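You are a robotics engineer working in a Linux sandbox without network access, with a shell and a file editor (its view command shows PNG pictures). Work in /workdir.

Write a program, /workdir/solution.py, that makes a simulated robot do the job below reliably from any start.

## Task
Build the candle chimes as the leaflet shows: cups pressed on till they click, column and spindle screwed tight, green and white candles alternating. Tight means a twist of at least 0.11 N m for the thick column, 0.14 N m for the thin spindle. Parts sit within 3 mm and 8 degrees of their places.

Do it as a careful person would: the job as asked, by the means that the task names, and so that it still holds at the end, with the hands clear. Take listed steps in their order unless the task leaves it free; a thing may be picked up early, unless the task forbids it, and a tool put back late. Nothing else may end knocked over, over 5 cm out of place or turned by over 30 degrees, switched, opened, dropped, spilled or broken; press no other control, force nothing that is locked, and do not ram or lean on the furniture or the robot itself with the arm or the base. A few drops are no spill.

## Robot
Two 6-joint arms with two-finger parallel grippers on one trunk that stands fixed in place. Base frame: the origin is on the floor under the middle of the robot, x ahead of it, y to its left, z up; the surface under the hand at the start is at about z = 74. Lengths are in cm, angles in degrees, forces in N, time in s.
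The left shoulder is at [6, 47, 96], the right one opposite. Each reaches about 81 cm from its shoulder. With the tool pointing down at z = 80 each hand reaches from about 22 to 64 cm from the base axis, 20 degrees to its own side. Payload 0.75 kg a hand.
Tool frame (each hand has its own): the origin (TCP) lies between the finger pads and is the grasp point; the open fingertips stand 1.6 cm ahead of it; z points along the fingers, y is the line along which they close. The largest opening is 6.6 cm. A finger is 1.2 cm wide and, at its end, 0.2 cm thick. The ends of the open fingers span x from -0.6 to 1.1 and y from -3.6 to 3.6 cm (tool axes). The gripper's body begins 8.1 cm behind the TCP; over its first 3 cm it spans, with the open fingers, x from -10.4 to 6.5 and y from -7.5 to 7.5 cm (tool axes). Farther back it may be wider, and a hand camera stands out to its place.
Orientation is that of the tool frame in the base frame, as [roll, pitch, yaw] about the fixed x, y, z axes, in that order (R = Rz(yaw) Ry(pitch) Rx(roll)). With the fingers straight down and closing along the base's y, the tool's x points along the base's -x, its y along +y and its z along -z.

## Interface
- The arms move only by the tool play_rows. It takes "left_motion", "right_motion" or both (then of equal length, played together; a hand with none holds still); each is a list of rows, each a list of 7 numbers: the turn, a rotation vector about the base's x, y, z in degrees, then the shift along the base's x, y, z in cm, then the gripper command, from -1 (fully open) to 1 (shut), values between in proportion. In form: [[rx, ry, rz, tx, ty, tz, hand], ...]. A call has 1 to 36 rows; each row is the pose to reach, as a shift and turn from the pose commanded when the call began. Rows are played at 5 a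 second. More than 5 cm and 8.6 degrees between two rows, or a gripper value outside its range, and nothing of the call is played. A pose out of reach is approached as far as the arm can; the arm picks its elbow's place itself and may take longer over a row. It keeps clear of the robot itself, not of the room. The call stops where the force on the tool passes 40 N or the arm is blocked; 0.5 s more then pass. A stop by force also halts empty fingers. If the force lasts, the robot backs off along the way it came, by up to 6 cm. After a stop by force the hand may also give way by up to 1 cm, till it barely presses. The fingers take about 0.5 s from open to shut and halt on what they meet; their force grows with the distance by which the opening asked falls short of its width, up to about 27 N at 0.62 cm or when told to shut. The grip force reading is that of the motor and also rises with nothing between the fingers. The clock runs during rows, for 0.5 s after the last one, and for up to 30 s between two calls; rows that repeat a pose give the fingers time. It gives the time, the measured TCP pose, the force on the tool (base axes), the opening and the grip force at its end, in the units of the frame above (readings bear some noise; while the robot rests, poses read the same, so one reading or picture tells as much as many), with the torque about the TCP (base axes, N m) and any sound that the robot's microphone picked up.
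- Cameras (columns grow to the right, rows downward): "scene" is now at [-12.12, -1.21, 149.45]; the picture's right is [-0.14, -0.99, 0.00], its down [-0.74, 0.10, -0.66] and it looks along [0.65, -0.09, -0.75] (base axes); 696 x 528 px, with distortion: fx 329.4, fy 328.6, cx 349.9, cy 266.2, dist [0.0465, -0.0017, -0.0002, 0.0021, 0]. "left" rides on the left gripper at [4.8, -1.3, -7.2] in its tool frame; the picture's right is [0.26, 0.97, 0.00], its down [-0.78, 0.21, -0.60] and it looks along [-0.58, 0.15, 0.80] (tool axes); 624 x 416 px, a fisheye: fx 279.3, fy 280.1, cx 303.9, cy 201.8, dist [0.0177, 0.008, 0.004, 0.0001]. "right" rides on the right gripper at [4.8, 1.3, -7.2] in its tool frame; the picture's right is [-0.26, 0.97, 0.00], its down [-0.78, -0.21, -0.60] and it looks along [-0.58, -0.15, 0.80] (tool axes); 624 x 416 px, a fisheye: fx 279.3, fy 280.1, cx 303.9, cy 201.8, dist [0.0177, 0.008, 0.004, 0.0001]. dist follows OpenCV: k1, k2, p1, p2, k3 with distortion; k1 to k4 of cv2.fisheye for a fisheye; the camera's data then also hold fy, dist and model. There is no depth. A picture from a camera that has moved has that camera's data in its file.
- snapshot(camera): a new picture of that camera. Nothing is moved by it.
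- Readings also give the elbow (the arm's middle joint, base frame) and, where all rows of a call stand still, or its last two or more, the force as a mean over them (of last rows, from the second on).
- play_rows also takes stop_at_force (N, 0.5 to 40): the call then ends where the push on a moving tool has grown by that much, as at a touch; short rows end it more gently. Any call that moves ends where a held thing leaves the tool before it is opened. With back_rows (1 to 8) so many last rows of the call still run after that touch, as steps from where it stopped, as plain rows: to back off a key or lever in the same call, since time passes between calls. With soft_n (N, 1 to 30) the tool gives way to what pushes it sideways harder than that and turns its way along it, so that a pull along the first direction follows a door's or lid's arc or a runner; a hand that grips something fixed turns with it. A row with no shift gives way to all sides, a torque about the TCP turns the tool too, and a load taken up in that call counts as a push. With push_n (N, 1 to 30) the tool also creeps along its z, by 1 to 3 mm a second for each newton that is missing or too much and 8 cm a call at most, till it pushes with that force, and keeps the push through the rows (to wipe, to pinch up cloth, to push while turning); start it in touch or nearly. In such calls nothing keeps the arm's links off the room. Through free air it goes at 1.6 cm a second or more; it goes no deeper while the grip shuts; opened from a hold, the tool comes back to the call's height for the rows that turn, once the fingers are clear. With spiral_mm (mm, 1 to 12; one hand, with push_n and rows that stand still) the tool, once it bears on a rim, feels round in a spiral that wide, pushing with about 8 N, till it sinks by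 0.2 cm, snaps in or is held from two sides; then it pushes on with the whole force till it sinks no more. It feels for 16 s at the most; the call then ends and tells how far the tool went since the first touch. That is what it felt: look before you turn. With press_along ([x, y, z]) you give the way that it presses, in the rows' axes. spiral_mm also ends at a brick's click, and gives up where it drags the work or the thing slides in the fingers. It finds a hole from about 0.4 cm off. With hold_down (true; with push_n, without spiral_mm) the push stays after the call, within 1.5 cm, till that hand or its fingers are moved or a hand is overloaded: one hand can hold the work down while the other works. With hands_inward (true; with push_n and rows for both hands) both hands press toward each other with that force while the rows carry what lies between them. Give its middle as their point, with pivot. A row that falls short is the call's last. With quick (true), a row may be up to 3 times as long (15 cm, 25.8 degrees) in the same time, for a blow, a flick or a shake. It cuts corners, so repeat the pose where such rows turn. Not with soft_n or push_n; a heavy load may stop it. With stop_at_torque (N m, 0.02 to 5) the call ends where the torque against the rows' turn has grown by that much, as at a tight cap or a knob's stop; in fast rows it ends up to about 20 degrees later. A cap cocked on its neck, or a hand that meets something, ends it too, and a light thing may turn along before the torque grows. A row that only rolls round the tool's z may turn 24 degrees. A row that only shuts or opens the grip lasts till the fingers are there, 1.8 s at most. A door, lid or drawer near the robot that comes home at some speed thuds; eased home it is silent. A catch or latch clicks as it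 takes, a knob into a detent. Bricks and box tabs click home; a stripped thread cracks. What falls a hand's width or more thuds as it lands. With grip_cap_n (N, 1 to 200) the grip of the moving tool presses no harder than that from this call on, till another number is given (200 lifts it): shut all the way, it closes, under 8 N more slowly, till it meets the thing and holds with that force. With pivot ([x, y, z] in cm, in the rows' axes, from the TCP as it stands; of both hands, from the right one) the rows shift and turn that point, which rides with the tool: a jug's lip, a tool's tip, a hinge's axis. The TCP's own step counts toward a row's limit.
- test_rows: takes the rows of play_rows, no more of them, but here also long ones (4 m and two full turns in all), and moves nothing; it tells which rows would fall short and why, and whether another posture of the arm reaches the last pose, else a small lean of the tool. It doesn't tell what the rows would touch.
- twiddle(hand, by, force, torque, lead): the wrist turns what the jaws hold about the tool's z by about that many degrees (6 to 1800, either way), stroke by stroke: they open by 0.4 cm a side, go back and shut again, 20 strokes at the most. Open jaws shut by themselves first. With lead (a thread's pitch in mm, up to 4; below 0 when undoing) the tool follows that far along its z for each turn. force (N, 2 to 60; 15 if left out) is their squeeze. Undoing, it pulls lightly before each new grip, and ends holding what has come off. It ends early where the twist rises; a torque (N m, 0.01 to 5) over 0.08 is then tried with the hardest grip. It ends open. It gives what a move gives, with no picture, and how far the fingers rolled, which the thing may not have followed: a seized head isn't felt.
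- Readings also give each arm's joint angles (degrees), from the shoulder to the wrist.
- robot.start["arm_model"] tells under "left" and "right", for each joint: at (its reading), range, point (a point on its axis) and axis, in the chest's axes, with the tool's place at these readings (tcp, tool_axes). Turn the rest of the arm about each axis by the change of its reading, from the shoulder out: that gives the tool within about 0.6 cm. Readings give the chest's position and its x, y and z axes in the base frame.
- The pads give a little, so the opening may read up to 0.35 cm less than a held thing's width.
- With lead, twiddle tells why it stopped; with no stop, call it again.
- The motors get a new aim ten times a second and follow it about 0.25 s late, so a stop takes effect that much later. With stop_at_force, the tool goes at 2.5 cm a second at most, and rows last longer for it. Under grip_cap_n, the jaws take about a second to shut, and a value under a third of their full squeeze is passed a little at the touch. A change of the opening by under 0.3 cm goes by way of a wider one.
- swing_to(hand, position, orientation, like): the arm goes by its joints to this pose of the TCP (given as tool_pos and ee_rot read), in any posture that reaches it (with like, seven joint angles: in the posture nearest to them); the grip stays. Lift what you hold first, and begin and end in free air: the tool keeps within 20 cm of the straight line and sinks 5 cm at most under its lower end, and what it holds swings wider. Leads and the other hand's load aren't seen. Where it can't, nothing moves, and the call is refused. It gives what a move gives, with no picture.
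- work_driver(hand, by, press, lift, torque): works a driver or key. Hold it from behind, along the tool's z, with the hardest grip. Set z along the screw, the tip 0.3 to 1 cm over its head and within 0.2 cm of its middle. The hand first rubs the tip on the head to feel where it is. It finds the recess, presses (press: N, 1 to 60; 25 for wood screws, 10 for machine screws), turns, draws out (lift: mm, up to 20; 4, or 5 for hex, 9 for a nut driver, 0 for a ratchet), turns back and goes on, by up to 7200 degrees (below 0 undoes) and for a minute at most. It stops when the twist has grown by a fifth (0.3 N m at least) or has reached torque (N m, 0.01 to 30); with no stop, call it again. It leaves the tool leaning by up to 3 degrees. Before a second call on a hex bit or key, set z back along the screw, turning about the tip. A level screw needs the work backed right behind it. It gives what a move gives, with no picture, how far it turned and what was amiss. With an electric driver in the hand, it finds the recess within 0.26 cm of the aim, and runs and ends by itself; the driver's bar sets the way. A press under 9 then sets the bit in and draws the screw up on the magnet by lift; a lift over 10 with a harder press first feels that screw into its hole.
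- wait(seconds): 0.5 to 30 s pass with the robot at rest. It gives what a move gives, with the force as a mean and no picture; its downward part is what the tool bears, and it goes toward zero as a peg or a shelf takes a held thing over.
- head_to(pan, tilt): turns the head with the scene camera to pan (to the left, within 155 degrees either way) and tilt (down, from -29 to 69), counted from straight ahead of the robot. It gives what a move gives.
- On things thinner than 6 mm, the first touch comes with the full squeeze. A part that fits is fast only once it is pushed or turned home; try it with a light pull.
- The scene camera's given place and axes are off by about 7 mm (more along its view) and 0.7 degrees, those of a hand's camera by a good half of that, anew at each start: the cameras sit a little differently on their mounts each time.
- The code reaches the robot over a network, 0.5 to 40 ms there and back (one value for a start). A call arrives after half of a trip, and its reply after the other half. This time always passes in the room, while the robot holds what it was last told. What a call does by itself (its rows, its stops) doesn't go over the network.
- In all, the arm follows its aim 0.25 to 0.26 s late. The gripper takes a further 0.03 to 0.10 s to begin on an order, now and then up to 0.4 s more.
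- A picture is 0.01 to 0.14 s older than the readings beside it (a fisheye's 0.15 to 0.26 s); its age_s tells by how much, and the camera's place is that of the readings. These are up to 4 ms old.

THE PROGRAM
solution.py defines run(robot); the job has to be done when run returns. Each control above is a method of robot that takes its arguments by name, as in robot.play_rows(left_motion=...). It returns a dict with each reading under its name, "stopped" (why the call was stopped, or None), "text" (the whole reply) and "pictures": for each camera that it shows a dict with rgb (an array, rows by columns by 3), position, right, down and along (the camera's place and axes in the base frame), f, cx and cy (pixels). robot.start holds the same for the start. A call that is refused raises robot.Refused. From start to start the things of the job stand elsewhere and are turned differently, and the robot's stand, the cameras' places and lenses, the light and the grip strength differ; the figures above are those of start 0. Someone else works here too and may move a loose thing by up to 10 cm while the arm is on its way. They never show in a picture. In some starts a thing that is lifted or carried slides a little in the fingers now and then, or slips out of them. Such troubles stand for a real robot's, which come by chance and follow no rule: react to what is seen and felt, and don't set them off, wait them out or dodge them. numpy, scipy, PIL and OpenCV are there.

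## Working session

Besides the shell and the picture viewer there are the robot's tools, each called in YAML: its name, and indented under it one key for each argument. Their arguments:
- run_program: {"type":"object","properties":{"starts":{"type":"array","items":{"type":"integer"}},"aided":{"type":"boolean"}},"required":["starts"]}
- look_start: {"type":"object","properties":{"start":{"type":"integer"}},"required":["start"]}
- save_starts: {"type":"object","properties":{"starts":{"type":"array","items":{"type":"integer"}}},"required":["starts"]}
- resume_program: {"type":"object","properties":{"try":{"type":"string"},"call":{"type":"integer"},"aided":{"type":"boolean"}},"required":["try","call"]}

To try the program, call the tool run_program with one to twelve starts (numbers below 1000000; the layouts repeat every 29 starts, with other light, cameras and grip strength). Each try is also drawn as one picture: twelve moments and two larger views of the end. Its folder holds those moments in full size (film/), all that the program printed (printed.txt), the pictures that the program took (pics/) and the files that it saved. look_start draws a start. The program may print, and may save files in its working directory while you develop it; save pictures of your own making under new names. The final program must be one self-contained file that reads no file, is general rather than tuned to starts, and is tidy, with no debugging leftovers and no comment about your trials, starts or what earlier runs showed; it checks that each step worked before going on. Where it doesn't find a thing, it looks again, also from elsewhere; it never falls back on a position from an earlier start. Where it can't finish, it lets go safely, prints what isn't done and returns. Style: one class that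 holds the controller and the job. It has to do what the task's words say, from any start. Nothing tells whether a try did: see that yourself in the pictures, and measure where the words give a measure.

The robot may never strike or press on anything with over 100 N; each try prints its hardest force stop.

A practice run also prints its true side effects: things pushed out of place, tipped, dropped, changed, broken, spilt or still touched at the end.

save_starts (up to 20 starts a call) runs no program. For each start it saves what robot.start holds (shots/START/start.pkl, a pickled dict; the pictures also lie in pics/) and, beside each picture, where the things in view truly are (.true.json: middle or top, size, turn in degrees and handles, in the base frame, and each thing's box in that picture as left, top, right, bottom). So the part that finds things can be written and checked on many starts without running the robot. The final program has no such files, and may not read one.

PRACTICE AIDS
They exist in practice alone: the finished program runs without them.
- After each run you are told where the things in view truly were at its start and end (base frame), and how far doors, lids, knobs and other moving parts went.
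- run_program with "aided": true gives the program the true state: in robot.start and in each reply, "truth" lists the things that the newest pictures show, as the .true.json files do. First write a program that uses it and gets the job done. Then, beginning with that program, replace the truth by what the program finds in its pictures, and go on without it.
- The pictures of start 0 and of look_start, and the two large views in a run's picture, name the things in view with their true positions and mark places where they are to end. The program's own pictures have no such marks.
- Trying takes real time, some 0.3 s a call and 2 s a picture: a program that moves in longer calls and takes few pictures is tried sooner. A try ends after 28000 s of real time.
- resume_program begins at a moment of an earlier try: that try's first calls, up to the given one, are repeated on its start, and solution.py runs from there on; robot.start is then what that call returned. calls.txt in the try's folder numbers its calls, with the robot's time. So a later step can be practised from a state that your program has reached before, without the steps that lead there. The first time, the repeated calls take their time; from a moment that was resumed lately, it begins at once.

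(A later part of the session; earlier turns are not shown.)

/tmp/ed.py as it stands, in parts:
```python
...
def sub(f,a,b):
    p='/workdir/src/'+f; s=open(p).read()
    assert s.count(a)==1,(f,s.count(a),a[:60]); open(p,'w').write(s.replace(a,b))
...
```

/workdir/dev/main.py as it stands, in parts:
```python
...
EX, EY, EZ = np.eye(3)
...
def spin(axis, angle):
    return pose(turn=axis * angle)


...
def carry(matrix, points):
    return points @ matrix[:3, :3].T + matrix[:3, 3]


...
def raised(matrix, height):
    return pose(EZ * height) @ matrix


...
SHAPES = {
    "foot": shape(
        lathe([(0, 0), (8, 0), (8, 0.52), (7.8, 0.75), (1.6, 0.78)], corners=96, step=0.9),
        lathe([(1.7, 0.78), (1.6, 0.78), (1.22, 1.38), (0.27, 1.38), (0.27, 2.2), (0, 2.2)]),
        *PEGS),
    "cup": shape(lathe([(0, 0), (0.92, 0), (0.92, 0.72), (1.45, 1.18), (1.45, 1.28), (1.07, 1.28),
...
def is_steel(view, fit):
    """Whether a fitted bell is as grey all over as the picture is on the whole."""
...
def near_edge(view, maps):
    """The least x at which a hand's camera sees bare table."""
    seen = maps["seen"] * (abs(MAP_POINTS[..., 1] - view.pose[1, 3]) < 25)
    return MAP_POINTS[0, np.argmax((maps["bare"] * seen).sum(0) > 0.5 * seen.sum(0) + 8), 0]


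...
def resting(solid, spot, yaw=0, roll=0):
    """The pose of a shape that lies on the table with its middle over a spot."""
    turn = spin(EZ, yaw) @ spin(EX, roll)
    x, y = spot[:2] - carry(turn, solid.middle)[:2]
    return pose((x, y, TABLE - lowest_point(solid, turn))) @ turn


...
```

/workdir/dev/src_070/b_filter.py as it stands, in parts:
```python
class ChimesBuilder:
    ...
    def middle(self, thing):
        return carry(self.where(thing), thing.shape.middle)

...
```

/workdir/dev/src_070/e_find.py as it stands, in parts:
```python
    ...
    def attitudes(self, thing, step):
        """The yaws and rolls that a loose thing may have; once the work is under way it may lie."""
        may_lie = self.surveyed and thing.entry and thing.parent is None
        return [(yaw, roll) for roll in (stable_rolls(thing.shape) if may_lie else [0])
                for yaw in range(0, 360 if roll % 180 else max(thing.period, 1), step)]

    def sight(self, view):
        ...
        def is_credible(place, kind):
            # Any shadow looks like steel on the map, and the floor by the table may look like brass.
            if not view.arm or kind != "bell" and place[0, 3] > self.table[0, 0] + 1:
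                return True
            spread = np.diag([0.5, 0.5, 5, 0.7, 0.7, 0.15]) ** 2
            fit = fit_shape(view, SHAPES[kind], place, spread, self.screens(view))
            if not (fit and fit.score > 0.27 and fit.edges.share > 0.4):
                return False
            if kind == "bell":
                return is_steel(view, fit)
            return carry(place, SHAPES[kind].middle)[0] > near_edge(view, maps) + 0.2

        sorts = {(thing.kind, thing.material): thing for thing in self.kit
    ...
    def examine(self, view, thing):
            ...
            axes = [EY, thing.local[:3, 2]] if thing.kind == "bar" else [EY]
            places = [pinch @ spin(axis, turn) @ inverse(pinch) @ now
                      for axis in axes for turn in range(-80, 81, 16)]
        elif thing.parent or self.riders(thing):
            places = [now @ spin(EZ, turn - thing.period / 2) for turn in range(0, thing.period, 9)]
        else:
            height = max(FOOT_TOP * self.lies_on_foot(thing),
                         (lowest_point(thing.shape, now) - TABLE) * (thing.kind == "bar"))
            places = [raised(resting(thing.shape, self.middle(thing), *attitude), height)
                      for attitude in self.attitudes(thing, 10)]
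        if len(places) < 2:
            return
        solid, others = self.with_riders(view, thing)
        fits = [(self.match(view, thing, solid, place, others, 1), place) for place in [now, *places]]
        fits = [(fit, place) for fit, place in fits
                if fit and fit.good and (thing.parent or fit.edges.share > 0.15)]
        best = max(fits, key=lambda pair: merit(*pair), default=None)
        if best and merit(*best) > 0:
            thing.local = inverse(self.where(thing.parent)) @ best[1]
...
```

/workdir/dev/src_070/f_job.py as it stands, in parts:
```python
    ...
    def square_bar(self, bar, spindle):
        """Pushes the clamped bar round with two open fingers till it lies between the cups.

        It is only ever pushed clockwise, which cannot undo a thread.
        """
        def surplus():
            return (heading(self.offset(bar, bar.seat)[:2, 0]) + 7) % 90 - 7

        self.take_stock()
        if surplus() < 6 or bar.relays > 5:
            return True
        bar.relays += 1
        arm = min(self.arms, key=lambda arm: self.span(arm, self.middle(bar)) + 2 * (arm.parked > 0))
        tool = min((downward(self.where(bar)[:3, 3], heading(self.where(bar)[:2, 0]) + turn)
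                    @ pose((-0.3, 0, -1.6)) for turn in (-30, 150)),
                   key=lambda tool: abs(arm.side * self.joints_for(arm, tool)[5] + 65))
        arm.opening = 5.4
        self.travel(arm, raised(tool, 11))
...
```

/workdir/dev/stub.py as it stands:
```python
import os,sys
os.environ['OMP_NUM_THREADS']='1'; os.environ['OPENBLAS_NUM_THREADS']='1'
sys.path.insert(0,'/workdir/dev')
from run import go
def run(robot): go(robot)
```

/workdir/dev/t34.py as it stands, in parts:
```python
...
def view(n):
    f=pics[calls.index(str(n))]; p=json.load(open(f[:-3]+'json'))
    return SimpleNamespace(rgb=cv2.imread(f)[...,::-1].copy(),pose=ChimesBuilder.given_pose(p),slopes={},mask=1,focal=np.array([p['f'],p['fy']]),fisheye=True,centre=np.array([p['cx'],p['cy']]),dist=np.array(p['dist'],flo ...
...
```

resume_program:
  try: "070_start520010"
  call: 625

```text
start 520010: the program ran to its end; ended at 1238 s after 0 calls; force stops 0; side effects: none; picture: runs/071_start520010/film.png
truly, at the start (base frame, cm): chimes foot middle [45.1, -4.8, 75.1], turned -81.0 degrees; green chime candle middle [44.0, 36.3, 77.6], turned -73.0 degrees; white chime candle middle [45.4, 31.5, 77.6], turned -73.0 degrees; green chime candle middle [46.9, 26.7, 77.6], turned -73.0 degrees; white chime candle middle [48.3, 22.0, 77.6], turned -73.0 degrees; bell bar middle [22.1, -34.7, 74.9], turned 86.0 degrees; bell middle [30.8, 0.2, 75.3], turned -106.0 degrees; bell middle [27.8, -6.5, 75.3], turned 176.0 degrees; fan wheel middle [50.0, -43.9, 75.7], turned 14.0 degrees; clover striker middle [48.3, -21.0, 79.0], turned -84.0 degrees; clover striker middle [48.9, -27.1, 79.0], turned -84.0 degrees; candle cup middle [30.9, 7.8, 75.4], turned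 -69.0 degrees; candle cup middle [38.5, 8.4, 75.4], turned 150.0 degrees; candle cup middle [60.2, 11.5, 75.4], turned 171.0 degrees; candle cup middle [30.1, 27.6, 75.4], turned -78.0 degrees; thick column middle [33.0, 15.5, 77.8], turned -146.0 degrees
truly, at the end (base frame, cm): chimes foot middle [30.6, 0.0, 75.1], turned -86.0 degrees; green chime candle middle [44.0, 36.3, 77.6], turned -73.0 degrees; white chime candle middle [45.4, 31.5, 77.6], turned -73.0 degrees; green chime candle middle [46.9, 26.7, 77.6], turned -73.0 degrees; white chime candle middle [48.3, 22.0, 77.6], turned -73.0 degrees; bell bar middle [30.6, 0.0, 82.5], turned -84.0 degrees; bell middle [28.5, -20.5, 75.1], turned 15.0 degrees; bell middle [30.1, 4.4, 83.6], turned -152.0 degrees; fan wheel middle [50.0, -43.9, 75.7], turned 14.0 degrees; clover striker middle [48.3, -21.0, 79.0], turned -84.0 degrees; clover striker middle [48.9, -27.1, 79.0], turned -84.0 degrees; candle cup middle [27.2, -3.9, 76.2], turned -18.0 degrees; candle cup middle [34.6, -3.4, 76.2], turned 132.0 degrees; candle cup middle [34.1, 4.0, 76.2], turned 146.0 degrees; candle cup middle [26.7, 3.5, 76.2], turned -64.0 degrees; thick column middle [30.6, 0.0, 79.2], turned -9.0 degrees
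time: 1238.0
left_tool_pos: [26.3, 48.75, 103.99]
left_ee_rot: [177.8, 0.5, 143.7]
left_force: [1.3, -0.6, -0.1]
left_ft_torque: [0.03, -0.04, -0.02]
left_opening: 6.6
left_grip_force: 0.1
left_joint angles: [-3.5, -30.8, 0.0, 122.5, -1.4, 86.6, -39.8]
left_elbow: [-4.19, 46.4, 124.8]
right_tool_pos: [19.36, -8.17, 85.09]
right_ee_rot: [-176.0, 40.7, -13.3]
right_force: [0.7, -0.9, 3.5]
right_ft_torque: [-0.07, 0.01, 0.07]
right_opening: 4.88
right_grip_force: 0.1
right_joint angles: [53.4, 29.2, 0.0, 100.3, 41.4, 70.6, -133.3]
right_elbow: [17.8, -31.09, 119.31]
right hand out of reach, approached as far as the arm can: row 6 (row 6: the arm would meet the robot's body; short by 0.6 cm and 0.0 degrees)
right joints allow a turn about the tool's z of: [300.0, -40.0]
chest position: [0.01, -0.01, 96.0]
chest axes: [[1.0, 0.0, 0.0], [0.0, 1.0, 0.0], [0.0, 0.0, 1.0]]
head pan, tilt: [-10.2, 61.1]
None
```

```bash
cd /workdir; cp dev/final_070.py solution.py
```

```text
(no output)
```

```bash
cd /workdir; cat src/d_plan.py
```

```text
    # ---- Choosing grasps and places ----

    def obstacles(self, *but):
        """Points on all that a hand has to keep clear of."""
        plate = [(PLATE_EDGE + 0.5 - x, y, PLATE_TOP + 0.3) for x in (0, 3, 6, 9) for y in range(-60, 61)]
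        bases = [carry(arm.shoulder @ spin(EZ, yaw), [9.5 if z < -5 else 6, 0, z]) for arm in self.arms
                 for yaw in range(-90, 91, 30) for z in range(-10, 7, 2)]
        things = [thing for thing in self.kit if (thing.found or self.riders(thing)) and thing not in but]
        sheets = [leaflet.corners[0] for leaflet in self.leaflets]
        return np.concatenate([plate, bases, self.cloud(*things), *sheets])

    def strain(self, arm, tool):
        """How awkward a pose is, the more so near repeated mishaps; infinite if it is out of reach."""
        joints = self.joints_for(arm, tool)
        margins = np.minimum(joints - JOINT_LOW, JOINT_HIGH - joints)
        if margins.min() < 0 or np.linalg.norm((tool - arm.shoulder)[:2, 3]) < 15:
            return np.inf
        mishaps = sum(np.linalg.norm((tool - snag)[:2] * [6, 6, 6, 1]) < 5 for snag in self.snags)
        return ((max(0, 66 - joints[2]) / 20) ** 2 + max(0, 1 - margins.min() / 8) + (joints[3] / 90) ** 2
                + 1.5 * max(0, mishaps - 1))

    def clearance(self, arm, tool, opening, points):
        links = link_poses(arm.side, self.joints_for(arm, tool))
        elbow, wrist = (carry(arm.shoulder, links[k][:3, 3]) for k in (2, 4))
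        return min(box_distance(hand_boxes(opening), tool, points), line_distance(elbow, wrist, points) - 5)

    def effort(self, arm, tool, opening, rise, points):
        """How hard it is to come down to a pose from rise cm above it; infinite if impossible."""
        body, tips = carry(tool, BODY_CORNERS), fingertips(tool, opening)[:, 2].min()
        if (tips < TABLE - 0.2 or body[:, 2].min() < TABLE + 0.9
                or body[:, 0].max() > max(62, tool[0, 3] + 9) or body[:, 1].min() < min(-58, tool[1, 3] - 8)):
            return np.inf
        strain = max(self.strain(arm, tool), 0.5 * self.strain(arm, raised(tool, rise)))
        if strain == np.inf:
            return strain
        gap = min(self.clearance(arm, raised(tool, lift), opening, points[points[:, 2] > tips + 0.1])
                  for lift in (0, 2.5))
        return strain + (max(0, 1.4 - gap) / 0.6) ** 2 if gap > 0.15 else np.inf

    @staticmethod
    def grasps(thing, tilts=(-30, -15, 0, 10, 20, 30, 40, 47, 54), twists=(0,), short=0):
        """All ways to hold a thing, with the tool's pose in the thing's axes.

        The fingers may stop short of their usual depth, for a thing that they barely reach.
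        """
        # Unless the fingers are tilted, the camera sees a slender part end-on and cannot tell its lean.
        slender = thing.kind in ("candle", "striker")
        for grip in thing.handles:
            frame = pose((grip.offset, 0, grip.height), EX * grip.roll)
            for yaw, twist, tilt in itertools.product(grip.yaws, twists, tilts):
                slant = np.radians(abs(tilt))
                rise = 0.4 * np.cos(slant) + 0.5 * np.sin(slant) + max(0, slant - 1.2)
                pinch = PINCH + short * EZ - 0.17 * EX * (thing.torque > 0 and tilt == 0 and not grip.penalty)
                tool = frame @ downward(EZ * rise, yaw + twist, tilt) @ pose(-pinch)
                penalty = grip.penalty + (tilt / 45) ** 2 + 0.3 * (tilt < 0)
                yield SimpleNamespace(pose=tool, width=grip.width, tilt=round(180 - lean(tool)),
                                      penalty=penalty + slender * np.clip((20 - tilt) / 14, 0, 2.5))

    def detour(self, arm, tool):
        """A small cost for bringing an arm out and for turning its wrist to a pose."""
        return 0.3 * (arm.parked > 0) + abs(self.joints_for(arm, tool)[5] - arm.aim[5]) / 900

    def picks(self, thing):
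        """The possible ways to take a thing from where it is, as (effort, arm, grasp)."""
        place, top = self.where(thing), self.cloud(thing)[:, 2].max()
        points, result = off_axis(place, self.obstacles(thing)), []
        tilts = range(-112, 113, 4) if self.is_lying(thing) else range(-41, 55, 6)
        finer = [(self.grasps(thing, tilts, (-5, 0, 5), short), np.inf) for short in (0, 0.25, 0.5)]
        for grasps, acceptable in [(self.grasps(thing), 3), *finer]:
            for grasp, arm in itertools.product(grasps, self.arms):
                tool = place @ grasp.pose
                if abs(tool[2, 1]) < (0.56 if thing.kind == "bar" else 0.35) and tool[2, 2] < -0.5:
                    effort = self.effort(arm, tool, grasp.width + 1.6, top + 4 - tool[2, 3], points)
                    effort += 2 * abs(tool[2, 1])
                    if effort < np.inf:
                        result.append((effort + grasp.penalty + self.detour(arm, tool), arm, grasp))
            result.sort(key=lambda way: way[0])
            if result and result[0][0] < acceptable:
                break
        return result

    def best_turn(self, arm, grasp, seat, points, memory):
        """The least effort of bringing a thing onto a seat, and the turn about the seat for it."""
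        place, options = self.where(seat), []
        points = off_axis(place, points)
        for turn, penalty in seat.turns.items():
            tool = place @ spin(EZ, turn) @ grasp.pose
            key = (arm.side, grasp.width, *np.round(tool[:3].ravel(), 2))
            if key not in memory:
                memory[key] = self.effort(arm, tool, grasp.width + 0.9, seat.entry + 2, points)
                if memory[key] < np.inf:
                    memory[key] += self.detour(arm, tool)
            options.append((memory[key] + penalty, turn))
        return min(options)

    @staticmethod
    def is_firm(thing, grasp, seat):
        """A grip on a thin pin will do for moving a part over the table, but not for mounting it."""
        return not seat.final or grasp.width > 0.75 * thing.handles[0].width

    def best_way(self, thing, picks, seat):
        """The best of these picks for bringing a thing onto a seat, as (effort, arm, grasp)."""
        points, memory, best = self.obstacles(thing), {}, (np.inf, None, None)
        for effort, arm, grasp in picks:
            effort += (grasp.tilt / 35) ** 2
            if grasp.tilt <= seat.tilt and effort < best[0] and self.is_firm(thing, grasp, seat):
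                effort += 1.5 * self.best_turn(arm, grasp, seat, points, memory)[0]
                if effort < best[0]:
                    best = (effort, arm, grasp)
        return best

    def table_seats(self, thing, arms, next_arm):
        """Free places on the table, with penalties, where these arms may leave a thing for the next."""
        points = self.cloud(*[item for item in self.things if item is not thing])[:, :2]
        radius, foot, options = thing.shape.bounds[1, 0], self.where(self.foot)[:3, 3], []
        work_place = foot if self.work_place is None else self.work_place
        for x in np.arange(max(27, self.table[0, 0] + 2 + radius), 54, 2):
            for y in range(-44, 41, 2):
                spot = np.array([x, y, TABLE])
                gap = min(np.linalg.norm(points - spot[:2], axis=1).min(),
                          line_distance(foot, work_place, spot[None]) - FOOT_RADIUS - 0.5) - radius
                if gap > 2:
                    first = min(self.span(arm, spot) for arm in arms)
                    options.append(((max(0, first - 56) / 7) ** 2 + (max(0, 6 - gap) / 3) ** 2
                                    + (max(0, self.span(next_arm, spot) - 48 - thing.tilt / 6) / 4) ** 2
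                                    + np.linalg.norm(spot - self.middle(thing)) / 40, spot))
        chosen = []
        for penalty, spot in sorted(options, key=lambda option: option[0]):
            if len(chosen) < 6 and all(np.linalg.norm(spot - other) > 3.9 and penalty < least + 6
                                       for least, other in chosen):
                chosen.append((penalty, spot))
        return [(penalty, self.new_seat(thing.kind, None, spot)) for penalty, spot in chosen]

    def sockets(self, thing):
        """The free sockets for a part in its holder."""
        seats = [self.new_seat(thing.kind, holder, (x, 0, 0.5)) for holder in self.things
                 if thing.kind in holder.holds for x in holder.holds[1]]
        others = [item for item in self.things if item.kind == thing.kind]
        return [seat for seat in seats
                if all(np.linalg.norm(self.offset(item, seat)[:3, 3]) > 1 for item in others)]

    def resting_seats(self, thing, arms, next_arm):
        """Places, with penalties, where a thing can be left standing."""
        if thing.kind == "striker":
            return [(0, seat) for seat in self.sockets(thing)]
        return self.table_seats(thing, arms, next_arm)

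    def laying_pose(self, arm, thing):
        """Where to let go of a thing so that it falls upright, or else lies where it can be set up.

        That is easiest with its top pointing 60 degrees past the arm, on either side.
        """
        points, rolls, options = self.obstacles(thing), stable_rolls(thing.shape), []
        steady = 0.8 * heading((thing.shape.cloud[:, 2].mean(), thing.shape.bounds[1, 1]))
        axis = EX if abs(thing.local[1, 2]) > 0.7 else EY
        seats = enumerate(seat for _, seat in self.table_seats(thing, [arm], arm))
        for (rank, seat), turn, tilt in itertools.product(seats, range(0, 360, 30), range(-56, 57, 4)):
            away = unit((seat.local - arm.shoulder)[:2, 3])
            tool = downward(np.zeros(3), heading(away) + turn * (-1) ** thing.relays) @ spin(axis, tilt)
            place = tool @ thing.local
            falls = lean(place) > steady or thing.kind == "striker"
            roll = min(rolls[1:], key=lambda roll: abs(roll - lean(place))) if falls else 0
            if not falls or turn % 180 == 60:
                lowest = min(lowest_point(thing.shape, place), fingertips(tool, 3)[:, 2].min())
                tool = seat.local @ pose([*-carry(place, thing.shape.middle)[:2], 0.1 - lowest]) @ tool
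                cost = abs(roll - lean(place)) / 5 + rank / 4
                cost += falls * (6 + roll / 20 + 3 * place[:2, 2] @ away)
                options.append((cost + self.effort(arm, tool, self.opening(arm) + 1.6, 4, points), tool))
        cost, tool = min(options, key=lambda option: option[0], default=(np.inf, None))
        if cost == np.inf:
            raise LookupError(f"there is no place to put {thing.name} down")
        return tool

    @staticmethod
    def span(arm, point):
        return np.linalg.norm(point[:2] - arm.shoulder[:2, 3])

    def in_the_way(self, spot):
        """The things that the foot would meet if it slid to a spot."""
        start = self.where(self.foot)[:2, 3]
        start = start + 2.5 * unit(spot[:2] - start)
        return [thing for thing in self.things if thing is not self.foot and thing.parent is None
                and line_distance(start, spot[:2], self.cloud(thing)[:, :2])
                < FOOT_RADIUS + (1.5 if thing.entry else 0.7)]

    def choose_work_place(self):
        """Where both arms reach the foot best, without too much clearing of its way there."""
        def stretch(spot):
            left, right = (self.span(arm, spot) for arm in self.arms)
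            return ((max(0, min(left, right) - 52.5) / 1.6) ** 2 + (max(0, left - 52) / 3.5) ** 2
                    + (max(0, right - 54) / 4.5) ** 2)

        def trouble(spot):
            clearing = sum(0.7 if thing.entry else np.inf for thing in self.in_the_way(spot))
            return 0.8 + clearing + np.linalg.norm(spot - here) / 40

        here = self.where(self.foot)[:3, 3]
        nearest = max(30.5, self.table[0, 0] + FOOT_RADIUS - 0.5)
        spots = [np.array([x, y, TABLE])
                 for x in np.arange(nearest, 48, 1.5) for y in np.arange(-18, 19, 1.5)]
        options = [(stretch(here) + max(0, 29 - here[0]), here)]
        options += [(stretch(spot) + trouble(spot), spot) for spot in spots]
        return min(options, key=lambda option: option[0])[1]
```

```bash
cd /workdir/dev; cat ed.py; python3 - <<'EOF'
from ed import *
sub('e_find.py','''            if not view.arm or kind != "bell" and place[0, 3] > self.table[0, 0] + 1:
                return True
''','''            on_table = place[0, 3] > self.table[0, 0] + 1
            if not view.arm or on_table and kind != "bell":
                return True
''')
sub('e_find.py','''            if kind == "bell":
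                return is_steel(view, fit)
            return carry(place, SHAPES[kind].middle)[0] > near_edge(view, maps) + 0.2
''','''            on_table = on_table or carry(place, SHAPES[kind].middle)[0] > near_edge(view, maps) + 0.2
            return on_table and (kind != "bell" or is_steel(view, fit))
''')
sub('e_find.py','''            places = [raised(resting(thing.shape, self.middle(thing), *attitude), height)
                      for attitude in self.attitudes(thing, 10)]
''','''            # The sighting of a fallen bell is drawn toward its shadow, so places around it are tried too.
            vague = thing.kind == "bell" and self.surveyed and not thing.sure
            shifts = [0] + vague * [1.3 * spin(EZ, angle)[:3, 0] for angle in range(15, 360, 60)]
            places = [raised(resting(thing.shape, self.middle(thing) + shift, *attitude), height)
                      for shift in shifts for attitude in self.attitudes(thing, 20 if vague else 10)]
''')
sub('f_job.py','if surplus() < 6 or bar.relays > 5:','if surplus() < 5 or bar.relays > 5:')
EOF
cd ..; sh dev/build.sh; cat src/b_filter.py
```

```text
import re,sys
def sub(f,a,b):
    p='/workdir/src/'+f; s=open(p).read()
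    assert s.count(a)==1,(f,s.count(a),a[:60]); open(p,'w').write(s.replace(a,b))
def fn(f,name,new):
    """replace a method/function by name"""
    p='/workdir/src/'+f; s=open(p).read()
    m=re.search(r'^( *)(@\w+\n *)?def '+name+r'\(.*?(?=^\1(?:def |@|# ----)|^\S|\Z)',s[:],re.S|re.M)
    i=re.search(r'^( *)(@\w+\n *)?def '+name+r'\(',s,re.M); ind=i.group(1)
    rest=s[i.end():]; e=re.search(r'\n\n+(?='+ind+r'(def |@|# ----)|\S)',rest)
    end=i.end()+(e.start() if e else len(rest.rstrip('\n')))
    open(p,'w').write(s[:i.start()]+new.strip('\n')+s[end:])
undefined set() set() unused {'work'} long []


class ChimesBuilder:
    """The robot's picture of the table, the control of its arms, and the steps of the leaflet."""

    def __init__(self, robot):
        self.robot = robot
        self.reading = robot.start
        self.errors = np.zeros(0)
        self.covariance = np.zeros((0, 0))
        self.head_slots = self.new_slots([0.6] * 3 + [0.7] * 3)
        self.arms = [self.new_arm("left", -1), self.new_arm("right", 1)]
        self.kit = [self.new_thing(kind, k) for kind in PARTS for k in range(PARTS[kind].count)]
        self.foot = self.kit[0]
        self.seats = []
        self.clicks = 0
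        self.mirages = []
        self.snags = []
        self.surveyed = False
        self.table = None
        self.leaflets = []
        self.work_place = None

    # ---- The filter: errors of arms and cameras, poses of things ----

    def new_slots(self, deviations):
        first = len(self.errors)
        slots = np.arange(first, first + len(deviations))
        self.errors = np.pad(self.errors, (0, len(slots)))
        self.covariance = np.pad(self.covariance, (0, len(slots)))
        self.covariance[slots, slots] = np.square(deviations)
        return slots

    def forget(self, slots, deviations):
        self.covariance[slots, :] = self.covariance[:, slots] = 0
        self.covariance[slots, slots] = np.square(deviations)

    def new_arm(self, name, side):
        shoulder = np.add(self.reading["chest position"], self.reading["arm_model"][name]["point"][1])
        arm = SimpleNamespace(name=name, side=side, shoulder=pose(shoulder), aim=None,
                              in_step=False, opening=FULL_OPENING, parked=0, trail=np.zeros((2, 6)))
        # Errors of the joints' zeros, their sag under load, the arm's stand, the camera's mount,
        # and a remainder at the tool that fades as the arm moves on.
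        arm.deviations = np.r_[1.5, 0.7, 1.0, 3.0, 3.0, 3.0, 0, 0.04, 0.08, 0, 0.3, 0,
                               [0.4] * 3, [0.5] * 3, [0.3] * 3, [0.35] * 3, [0.15] * 3, [0.06] * 3]
        arm.slots = self.new_slots(arm.deviations)
        arm.mount = pose((4.81, 1.27 * side, -7.22))
        picture = self.robot.start["pictures"][name]
        arm.mount[:3, :3] = (inverse(self.read_pose(arm)) @ self.given_pose(picture))[:3, :3]
        return arm

    def new_thing(self, kind, number):
        """A thing is found once it has been sighted, and sure once a hand has seen it closely."""
        thing = SimpleNamespace(name=f"{kind} {number + 1}", kind=kind, **vars(PARTS[kind]),
                                shape=SHAPES[kind], slots=self.new_slots(np.zeros(6)), parent=None,
                                local=np.eye(4), found=False, sure=False, turned=False, seat=None,
                                marks=MARKS.get(kind), tight=False, relays=0, misses=0)
        if kind == "candle":
            thing.material, thing.greenness = (("green", 0.6), ("white", 0.4))[number % 2]
        return thing

    @staticmethod
    def lineage(thing):
        """A thing and all the things that it rides on."""
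        while hasattr(thing, "kind"):
            yield thing
            thing = thing.parent

    def riders(self, item):
        return [thing for thing in self.kit if thing.parent is item]

    @property
    def things(self):
        """The things whose places are known."""
        return [thing for thing in self.kit if all(item.found for item in self.lineage(thing))]

    def attach(self, thing, parent, place, deviations):
        """From now on the thing rides on this arm or thing (None: the table) at this pose."""
        thing.parent, thing.local = parent, inverse(self.where(parent)) @ place
        self.forget(thing.slots, deviations)

    def tie(self, thing, link):
        """A thing's pose was derived from other estimates and shares their errors."""
        self.covariance[thing.slots, :] += link @ self.covariance
        self.covariance[:, thing.slots] += self.covariance @ link.T

    def loosen(self, thing, deviations):
        """Makes a thing's pose less certain; a held thing turns about the fingertips."""
        ways = lever(thing.local[:3, 3] - PINCH) if thing.parent in self.arms else np.eye(6)
        self.covariance[np.ix_(thing.slots, thing.slots)] += ways * np.square(deviations) @ ways.T

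    def read_pose(self, arm):
        roll, pitch, yaw = self.reading[arm.name + "_ee_rot"]
        return pose(self.reading[arm.name + "_tool_pos"], EZ * yaw) @ spin(EY, pitch) @ spin(EX, roll)

    def opening(self, arm):
        return self.reading[arm.name + "_opening"]

    def read_joints(self, arm):
        return solve_joints(arm.side, inverse(arm.shoulder) @ self.read_pose(arm))

    @staticmethod
    def given_pose(picture):
        axes = np.array([picture["right"], picture["down"], picture["along"]], float).T
        return pose(picture["position"], turn_of(axes))

    def tool_pose(self, arm, joints, errors=None):
        """Where the tool truly is when the motors read these angles."""
        zeros, sag, stand, _, rest = (self.errors[arm.slots] if errors is None else errors).reshape(5, 6)
        tool = link_poses(arm.side, joints + zeros + sag * weight_torques(joints))[-1]
        return nudged(nudged(arm.shoulder, stand) @ tool, rest)

    def joints_for(self, arm, tool):
        """What the motors read when the tool truly is at this pose."""
        zeros, sag, stand, _, rest = self.errors[arm.slots].reshape(5, 6)
        joints = solve_joints(arm.side, inverse(nudged(arm.shoulder, stand)) @ nudged(tool, -rest))
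        return joints - zeros - sag * weight_torques(joints - zeros)

    def where(self, item):
        """The true pose of a thing, of a seat or of an arm's tool."""
        if item is None:
            return np.eye(4)
        if hasattr(item, "side"):
            return self.tool_pose(item, self.read_joints(item))
        return self.where(item.parent) @ item.local

    def middle(self, thing):
        return carry(self.where(thing), thing.shape.middle)

    def is_lying(self, thing):
        return lean(self.where(thing)) > 30

    def cloud(self, *things):
        return np.concatenate([np.zeros((0, 3))]
                              + [carry(self.where(thing), thing.shape.cloud) for thing in things])

    def camera_pose(self, view, errors):
        if view.arm is None:
            return nudged(view.given, errors)
        return self.tool_pose(view.arm, view.joints, errors) @ nudged(view.arm.mount, errors[18:24])

    def sensitivity(self, function, slots, point):
        """How the twist about a point that rides on function(errors) follows each slot."""
        result = np.zeros((6, len(self.errors)))
        now = function(self.errors[slots])
        for slot, step in zip(slots, 0.02 * np.eye(len(slots))):
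            change = function(self.errors[slots] + step) @ inverse(now)
            result[:, slot] = np.r_[turn_of(change), carry(change, point) - point] / 0.02
        return result

    def dependence(self, item, point):
        """How the twist about a point that rides on a thing or tool follows each slot."""
        if item is None:
            return np.zeros((6, len(self.errors)))
        if hasattr(item, "side"):
            joints = self.read_joints(item)
            return self.sensitivity(lambda e: self.tool_pose(item, joints, e), item.slots, point)
        base = self.where(item.parent)
        own = self.sensitivity(lambda e: base @ nudged(item.local, e), item.slots, point)
        return own + self.dependence(item.parent, point)

    def look(self, arm=None):
        """A new picture from an arm's camera, or from the head's."""
        name = arm.name if arm else "scene"
        return self.view_of(self.robot.snapshot(camera=name)["pictures"][name], arm)

    def view_of(self, picture, arm):
        view = SimpleNamespace(
            arm=arm, rgb=picture["rgb"], given=self.given_pose(picture), slopes={}, mask=1,
            focal=np.array([picture["f"], picture["fy"]]), fisheye=picture["model"] == "fisheye",
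            centre=np.array([picture["cx"], picture["cy"]]), dist=np.array(picture["dist"], float),
            slots=arm.slots if arm else self.head_slots, joints=arm and self.read_joints(arm))
        view.pose = self.camera_pose(view, self.errors[view.slots])
        return view

    def fingers(self, arm, margin=0.0):
        result = []
        for kind, side in (("finger", 0.5), ("thumb", -0.5)):
            solid = SimpleNamespace(**vars(SHAPES[kind]))
            solid.slices = solid.slices + np.float32([0, 0, 0, margin])
            solid.crease = np.zeros_like(solid.crease)
            result.append((solid, self.where(arm) @ pose(EY * side * self.opening(arm))))
        return result

    def screens(self, view, *but):
        """Everything that may hide something in a view."""
        solids = [(thing.shape, self.where(thing)) for thing in self.things if thing not in but]
        return solids + [(SHAPES["plate"], np.eye(4))] + (self.fingers(view.arm, 0.11) if view.arm else [])

    def with_riders(self, view, thing, solid=None):
        """A thing's shape together with the parts on it that show how it is turned, and what hides it."""
        solid = solid or thing.shape
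        riders = [item for item in self.riders(thing) if item.seat and thing.period]
        if riders:
            solid = shape(placed(solid, np.eye(4)), *[placed(item.shape, item.local) for item in riders])
        return solid, self.screens(view, thing, *riders)

    def match(self, view, item, solid, place, others, tries=3):
        """Fits a shape that rides on a thing or tool, within what the filter holds possible."""
        point = place[:3, 3]
        link = self.dependence(item, point) - self.sensitivity(
            lambda e: self.camera_pose(view, e), view.slots, point)
        middle = carry(place, solid.middle)
        sight = middle - view.pose[:3, 3]
        noise = np.diag([0.25 ** 2] * 3 + [0.01 ** 2 + 0.001 ** 2 * sight @ sight] * 3)
        noise[3:, 3:] += np.outer(sight, sight) * (sight @ sight) * (0.001 / solid.radius) ** 2
        noise = lever(point - middle) @ noise @ lever(point - middle).T
        roughness = 25 if getattr(item, "material", "") == "wood" else 1
        spread = link @ self.covariance @ link.T + roughness * noise
        fit = fit_shape(view, solid, place, spread, others, tries)
        if fit:
            fit.item, fit.link, fit.spread = item, link, spread
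            far_fetched = fit.moved > 3 and fit.edges.share < 0.3
            fit.good = fit.score > 0.35 + 0.17 * far_fetched and fit.surprise < 30
            if fit.good and solid is SHAPES["candle"] and (fit.score < 0.6 or item.parent not in self.arms):
                fit.good = wax_colour(view, fit) is not None
        return fit

    def correct(self, link, spread, information, pull):
        """The filter's update by a measurement of a twist that follows the slots as link says."""
        gain = self.covariance @ link.T @ np.linalg.inv(np.eye(6) + information @ spread)
        self.errors += gain @ pull
        self.covariance -= gain @ information @ link @ self.covariance
        self.covariance = (self.covariance + self.covariance.T) / 2
        for thing in self.kit:
            thing.local = nudged(thing.local, self.errors[thing.slots])
            self.errors[thing.slots] = 0

    def learn(self, view, fit):
        """Corrects all estimates by a fit, if it is a good one."""
        if fit and fit.good:
            self.correct(fit.link, fit.spread, fit.information, fit.pull)
            view.pose = self.camera_pose(view, self.errors[view.slots])
            item = fit.item
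            if getattr(item, "marks", ()) and fit.edges.share > 0.25 * bool(item.seat or self.riders(item)):
                self.orient(view, item)
        return fit

    def orient(self, view, thing):
        """Turns a fitted thing about its axis if its marks plainly show somewhere else."""
        (marks, turns), place = thing.marks, self.where(thing)
        solid, others = self.with_riders(view, thing, marks)
        others.append((thing.shape, place))
        now = evidence(view, solid, place, others, if_hidden=1)
        if now < 0.25:
            best, turn = max((evidence(view, solid, place @ spin(EZ, turn), others), turn) for turn in turns)
            if best > 1.5 * now + 0.17:
                thing.local = thing.local @ spin(EZ, turn)
                self.loosen(thing, [0, 0, 2, 0, 0, 0])

    def ground(self, thing):
        """A loose thing that seems to reach into the table rests on it."""
        for _ in range(3):
            point = min(carry(self.where(thing), thing.shape.corners).reshape(-1, 3), key=lambda p: p[2])
            if point[2] < TABLE - 0.03:
                link, information = self.dependence(thing, point), np.diag([0, 0, 0, 0, 0, 1000.0])
                self.correct(link, link @ self.covariance @ link.T, information,
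                             information[5] * (TABLE - point[2]))

    def track(self, view, thing):
        """Fits a thing where it should be, and a held one also where it may have slid to."""
        solid, others = self.with_riders(view, thing)
        arguments = view, thing, solid, self.where(thing), others
        fit = self.match(*arguments)
        if fit and thing.parent in self.arms:
            firm = self.covariance.copy()
            self.unsettle(thing, 0.5)
            slid = self.match(*arguments)
            gain = slid and (slid.score - 0.25) * min(1, slid.weight / fit.weight) - (fit.score - 0.25)
            if slid and slid.good and (gain > 0.06 or gain > 0 and not fit.good):
                fit = slid
            else:
                self.covariance = firm
        return self.learn(view, fit)

    def track_fingers(self, view):
        for k in (0, 1):
            pair = self.fingers(view.arm)
            self.learn(view, self.match(view, view.arm, *pair[k], [pair[1 - k]]))
```

```bash
cd /workdir; (OMP_NUM_THREADS=1 timeout 500 python3 dev/mock.py 5 | tail -5); cp dev/stub.py solution.py
```

```text
The chimes are built.
5 47s sim 754 calls 509 {'park': 91, 'cross': 244, 'line': 107, 'settle': 68, 'grip': 58, 'rise': 71, 'x': 24, 'roll': 87} spiL0 belR10 fooR30 cupL0 cupR10 cupL0 cupL0 colL0 barR10 spiL0 belR0 belR0 belL10 canL30 canL30 canL20 canL20 wheR20 strR30 strR30
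```

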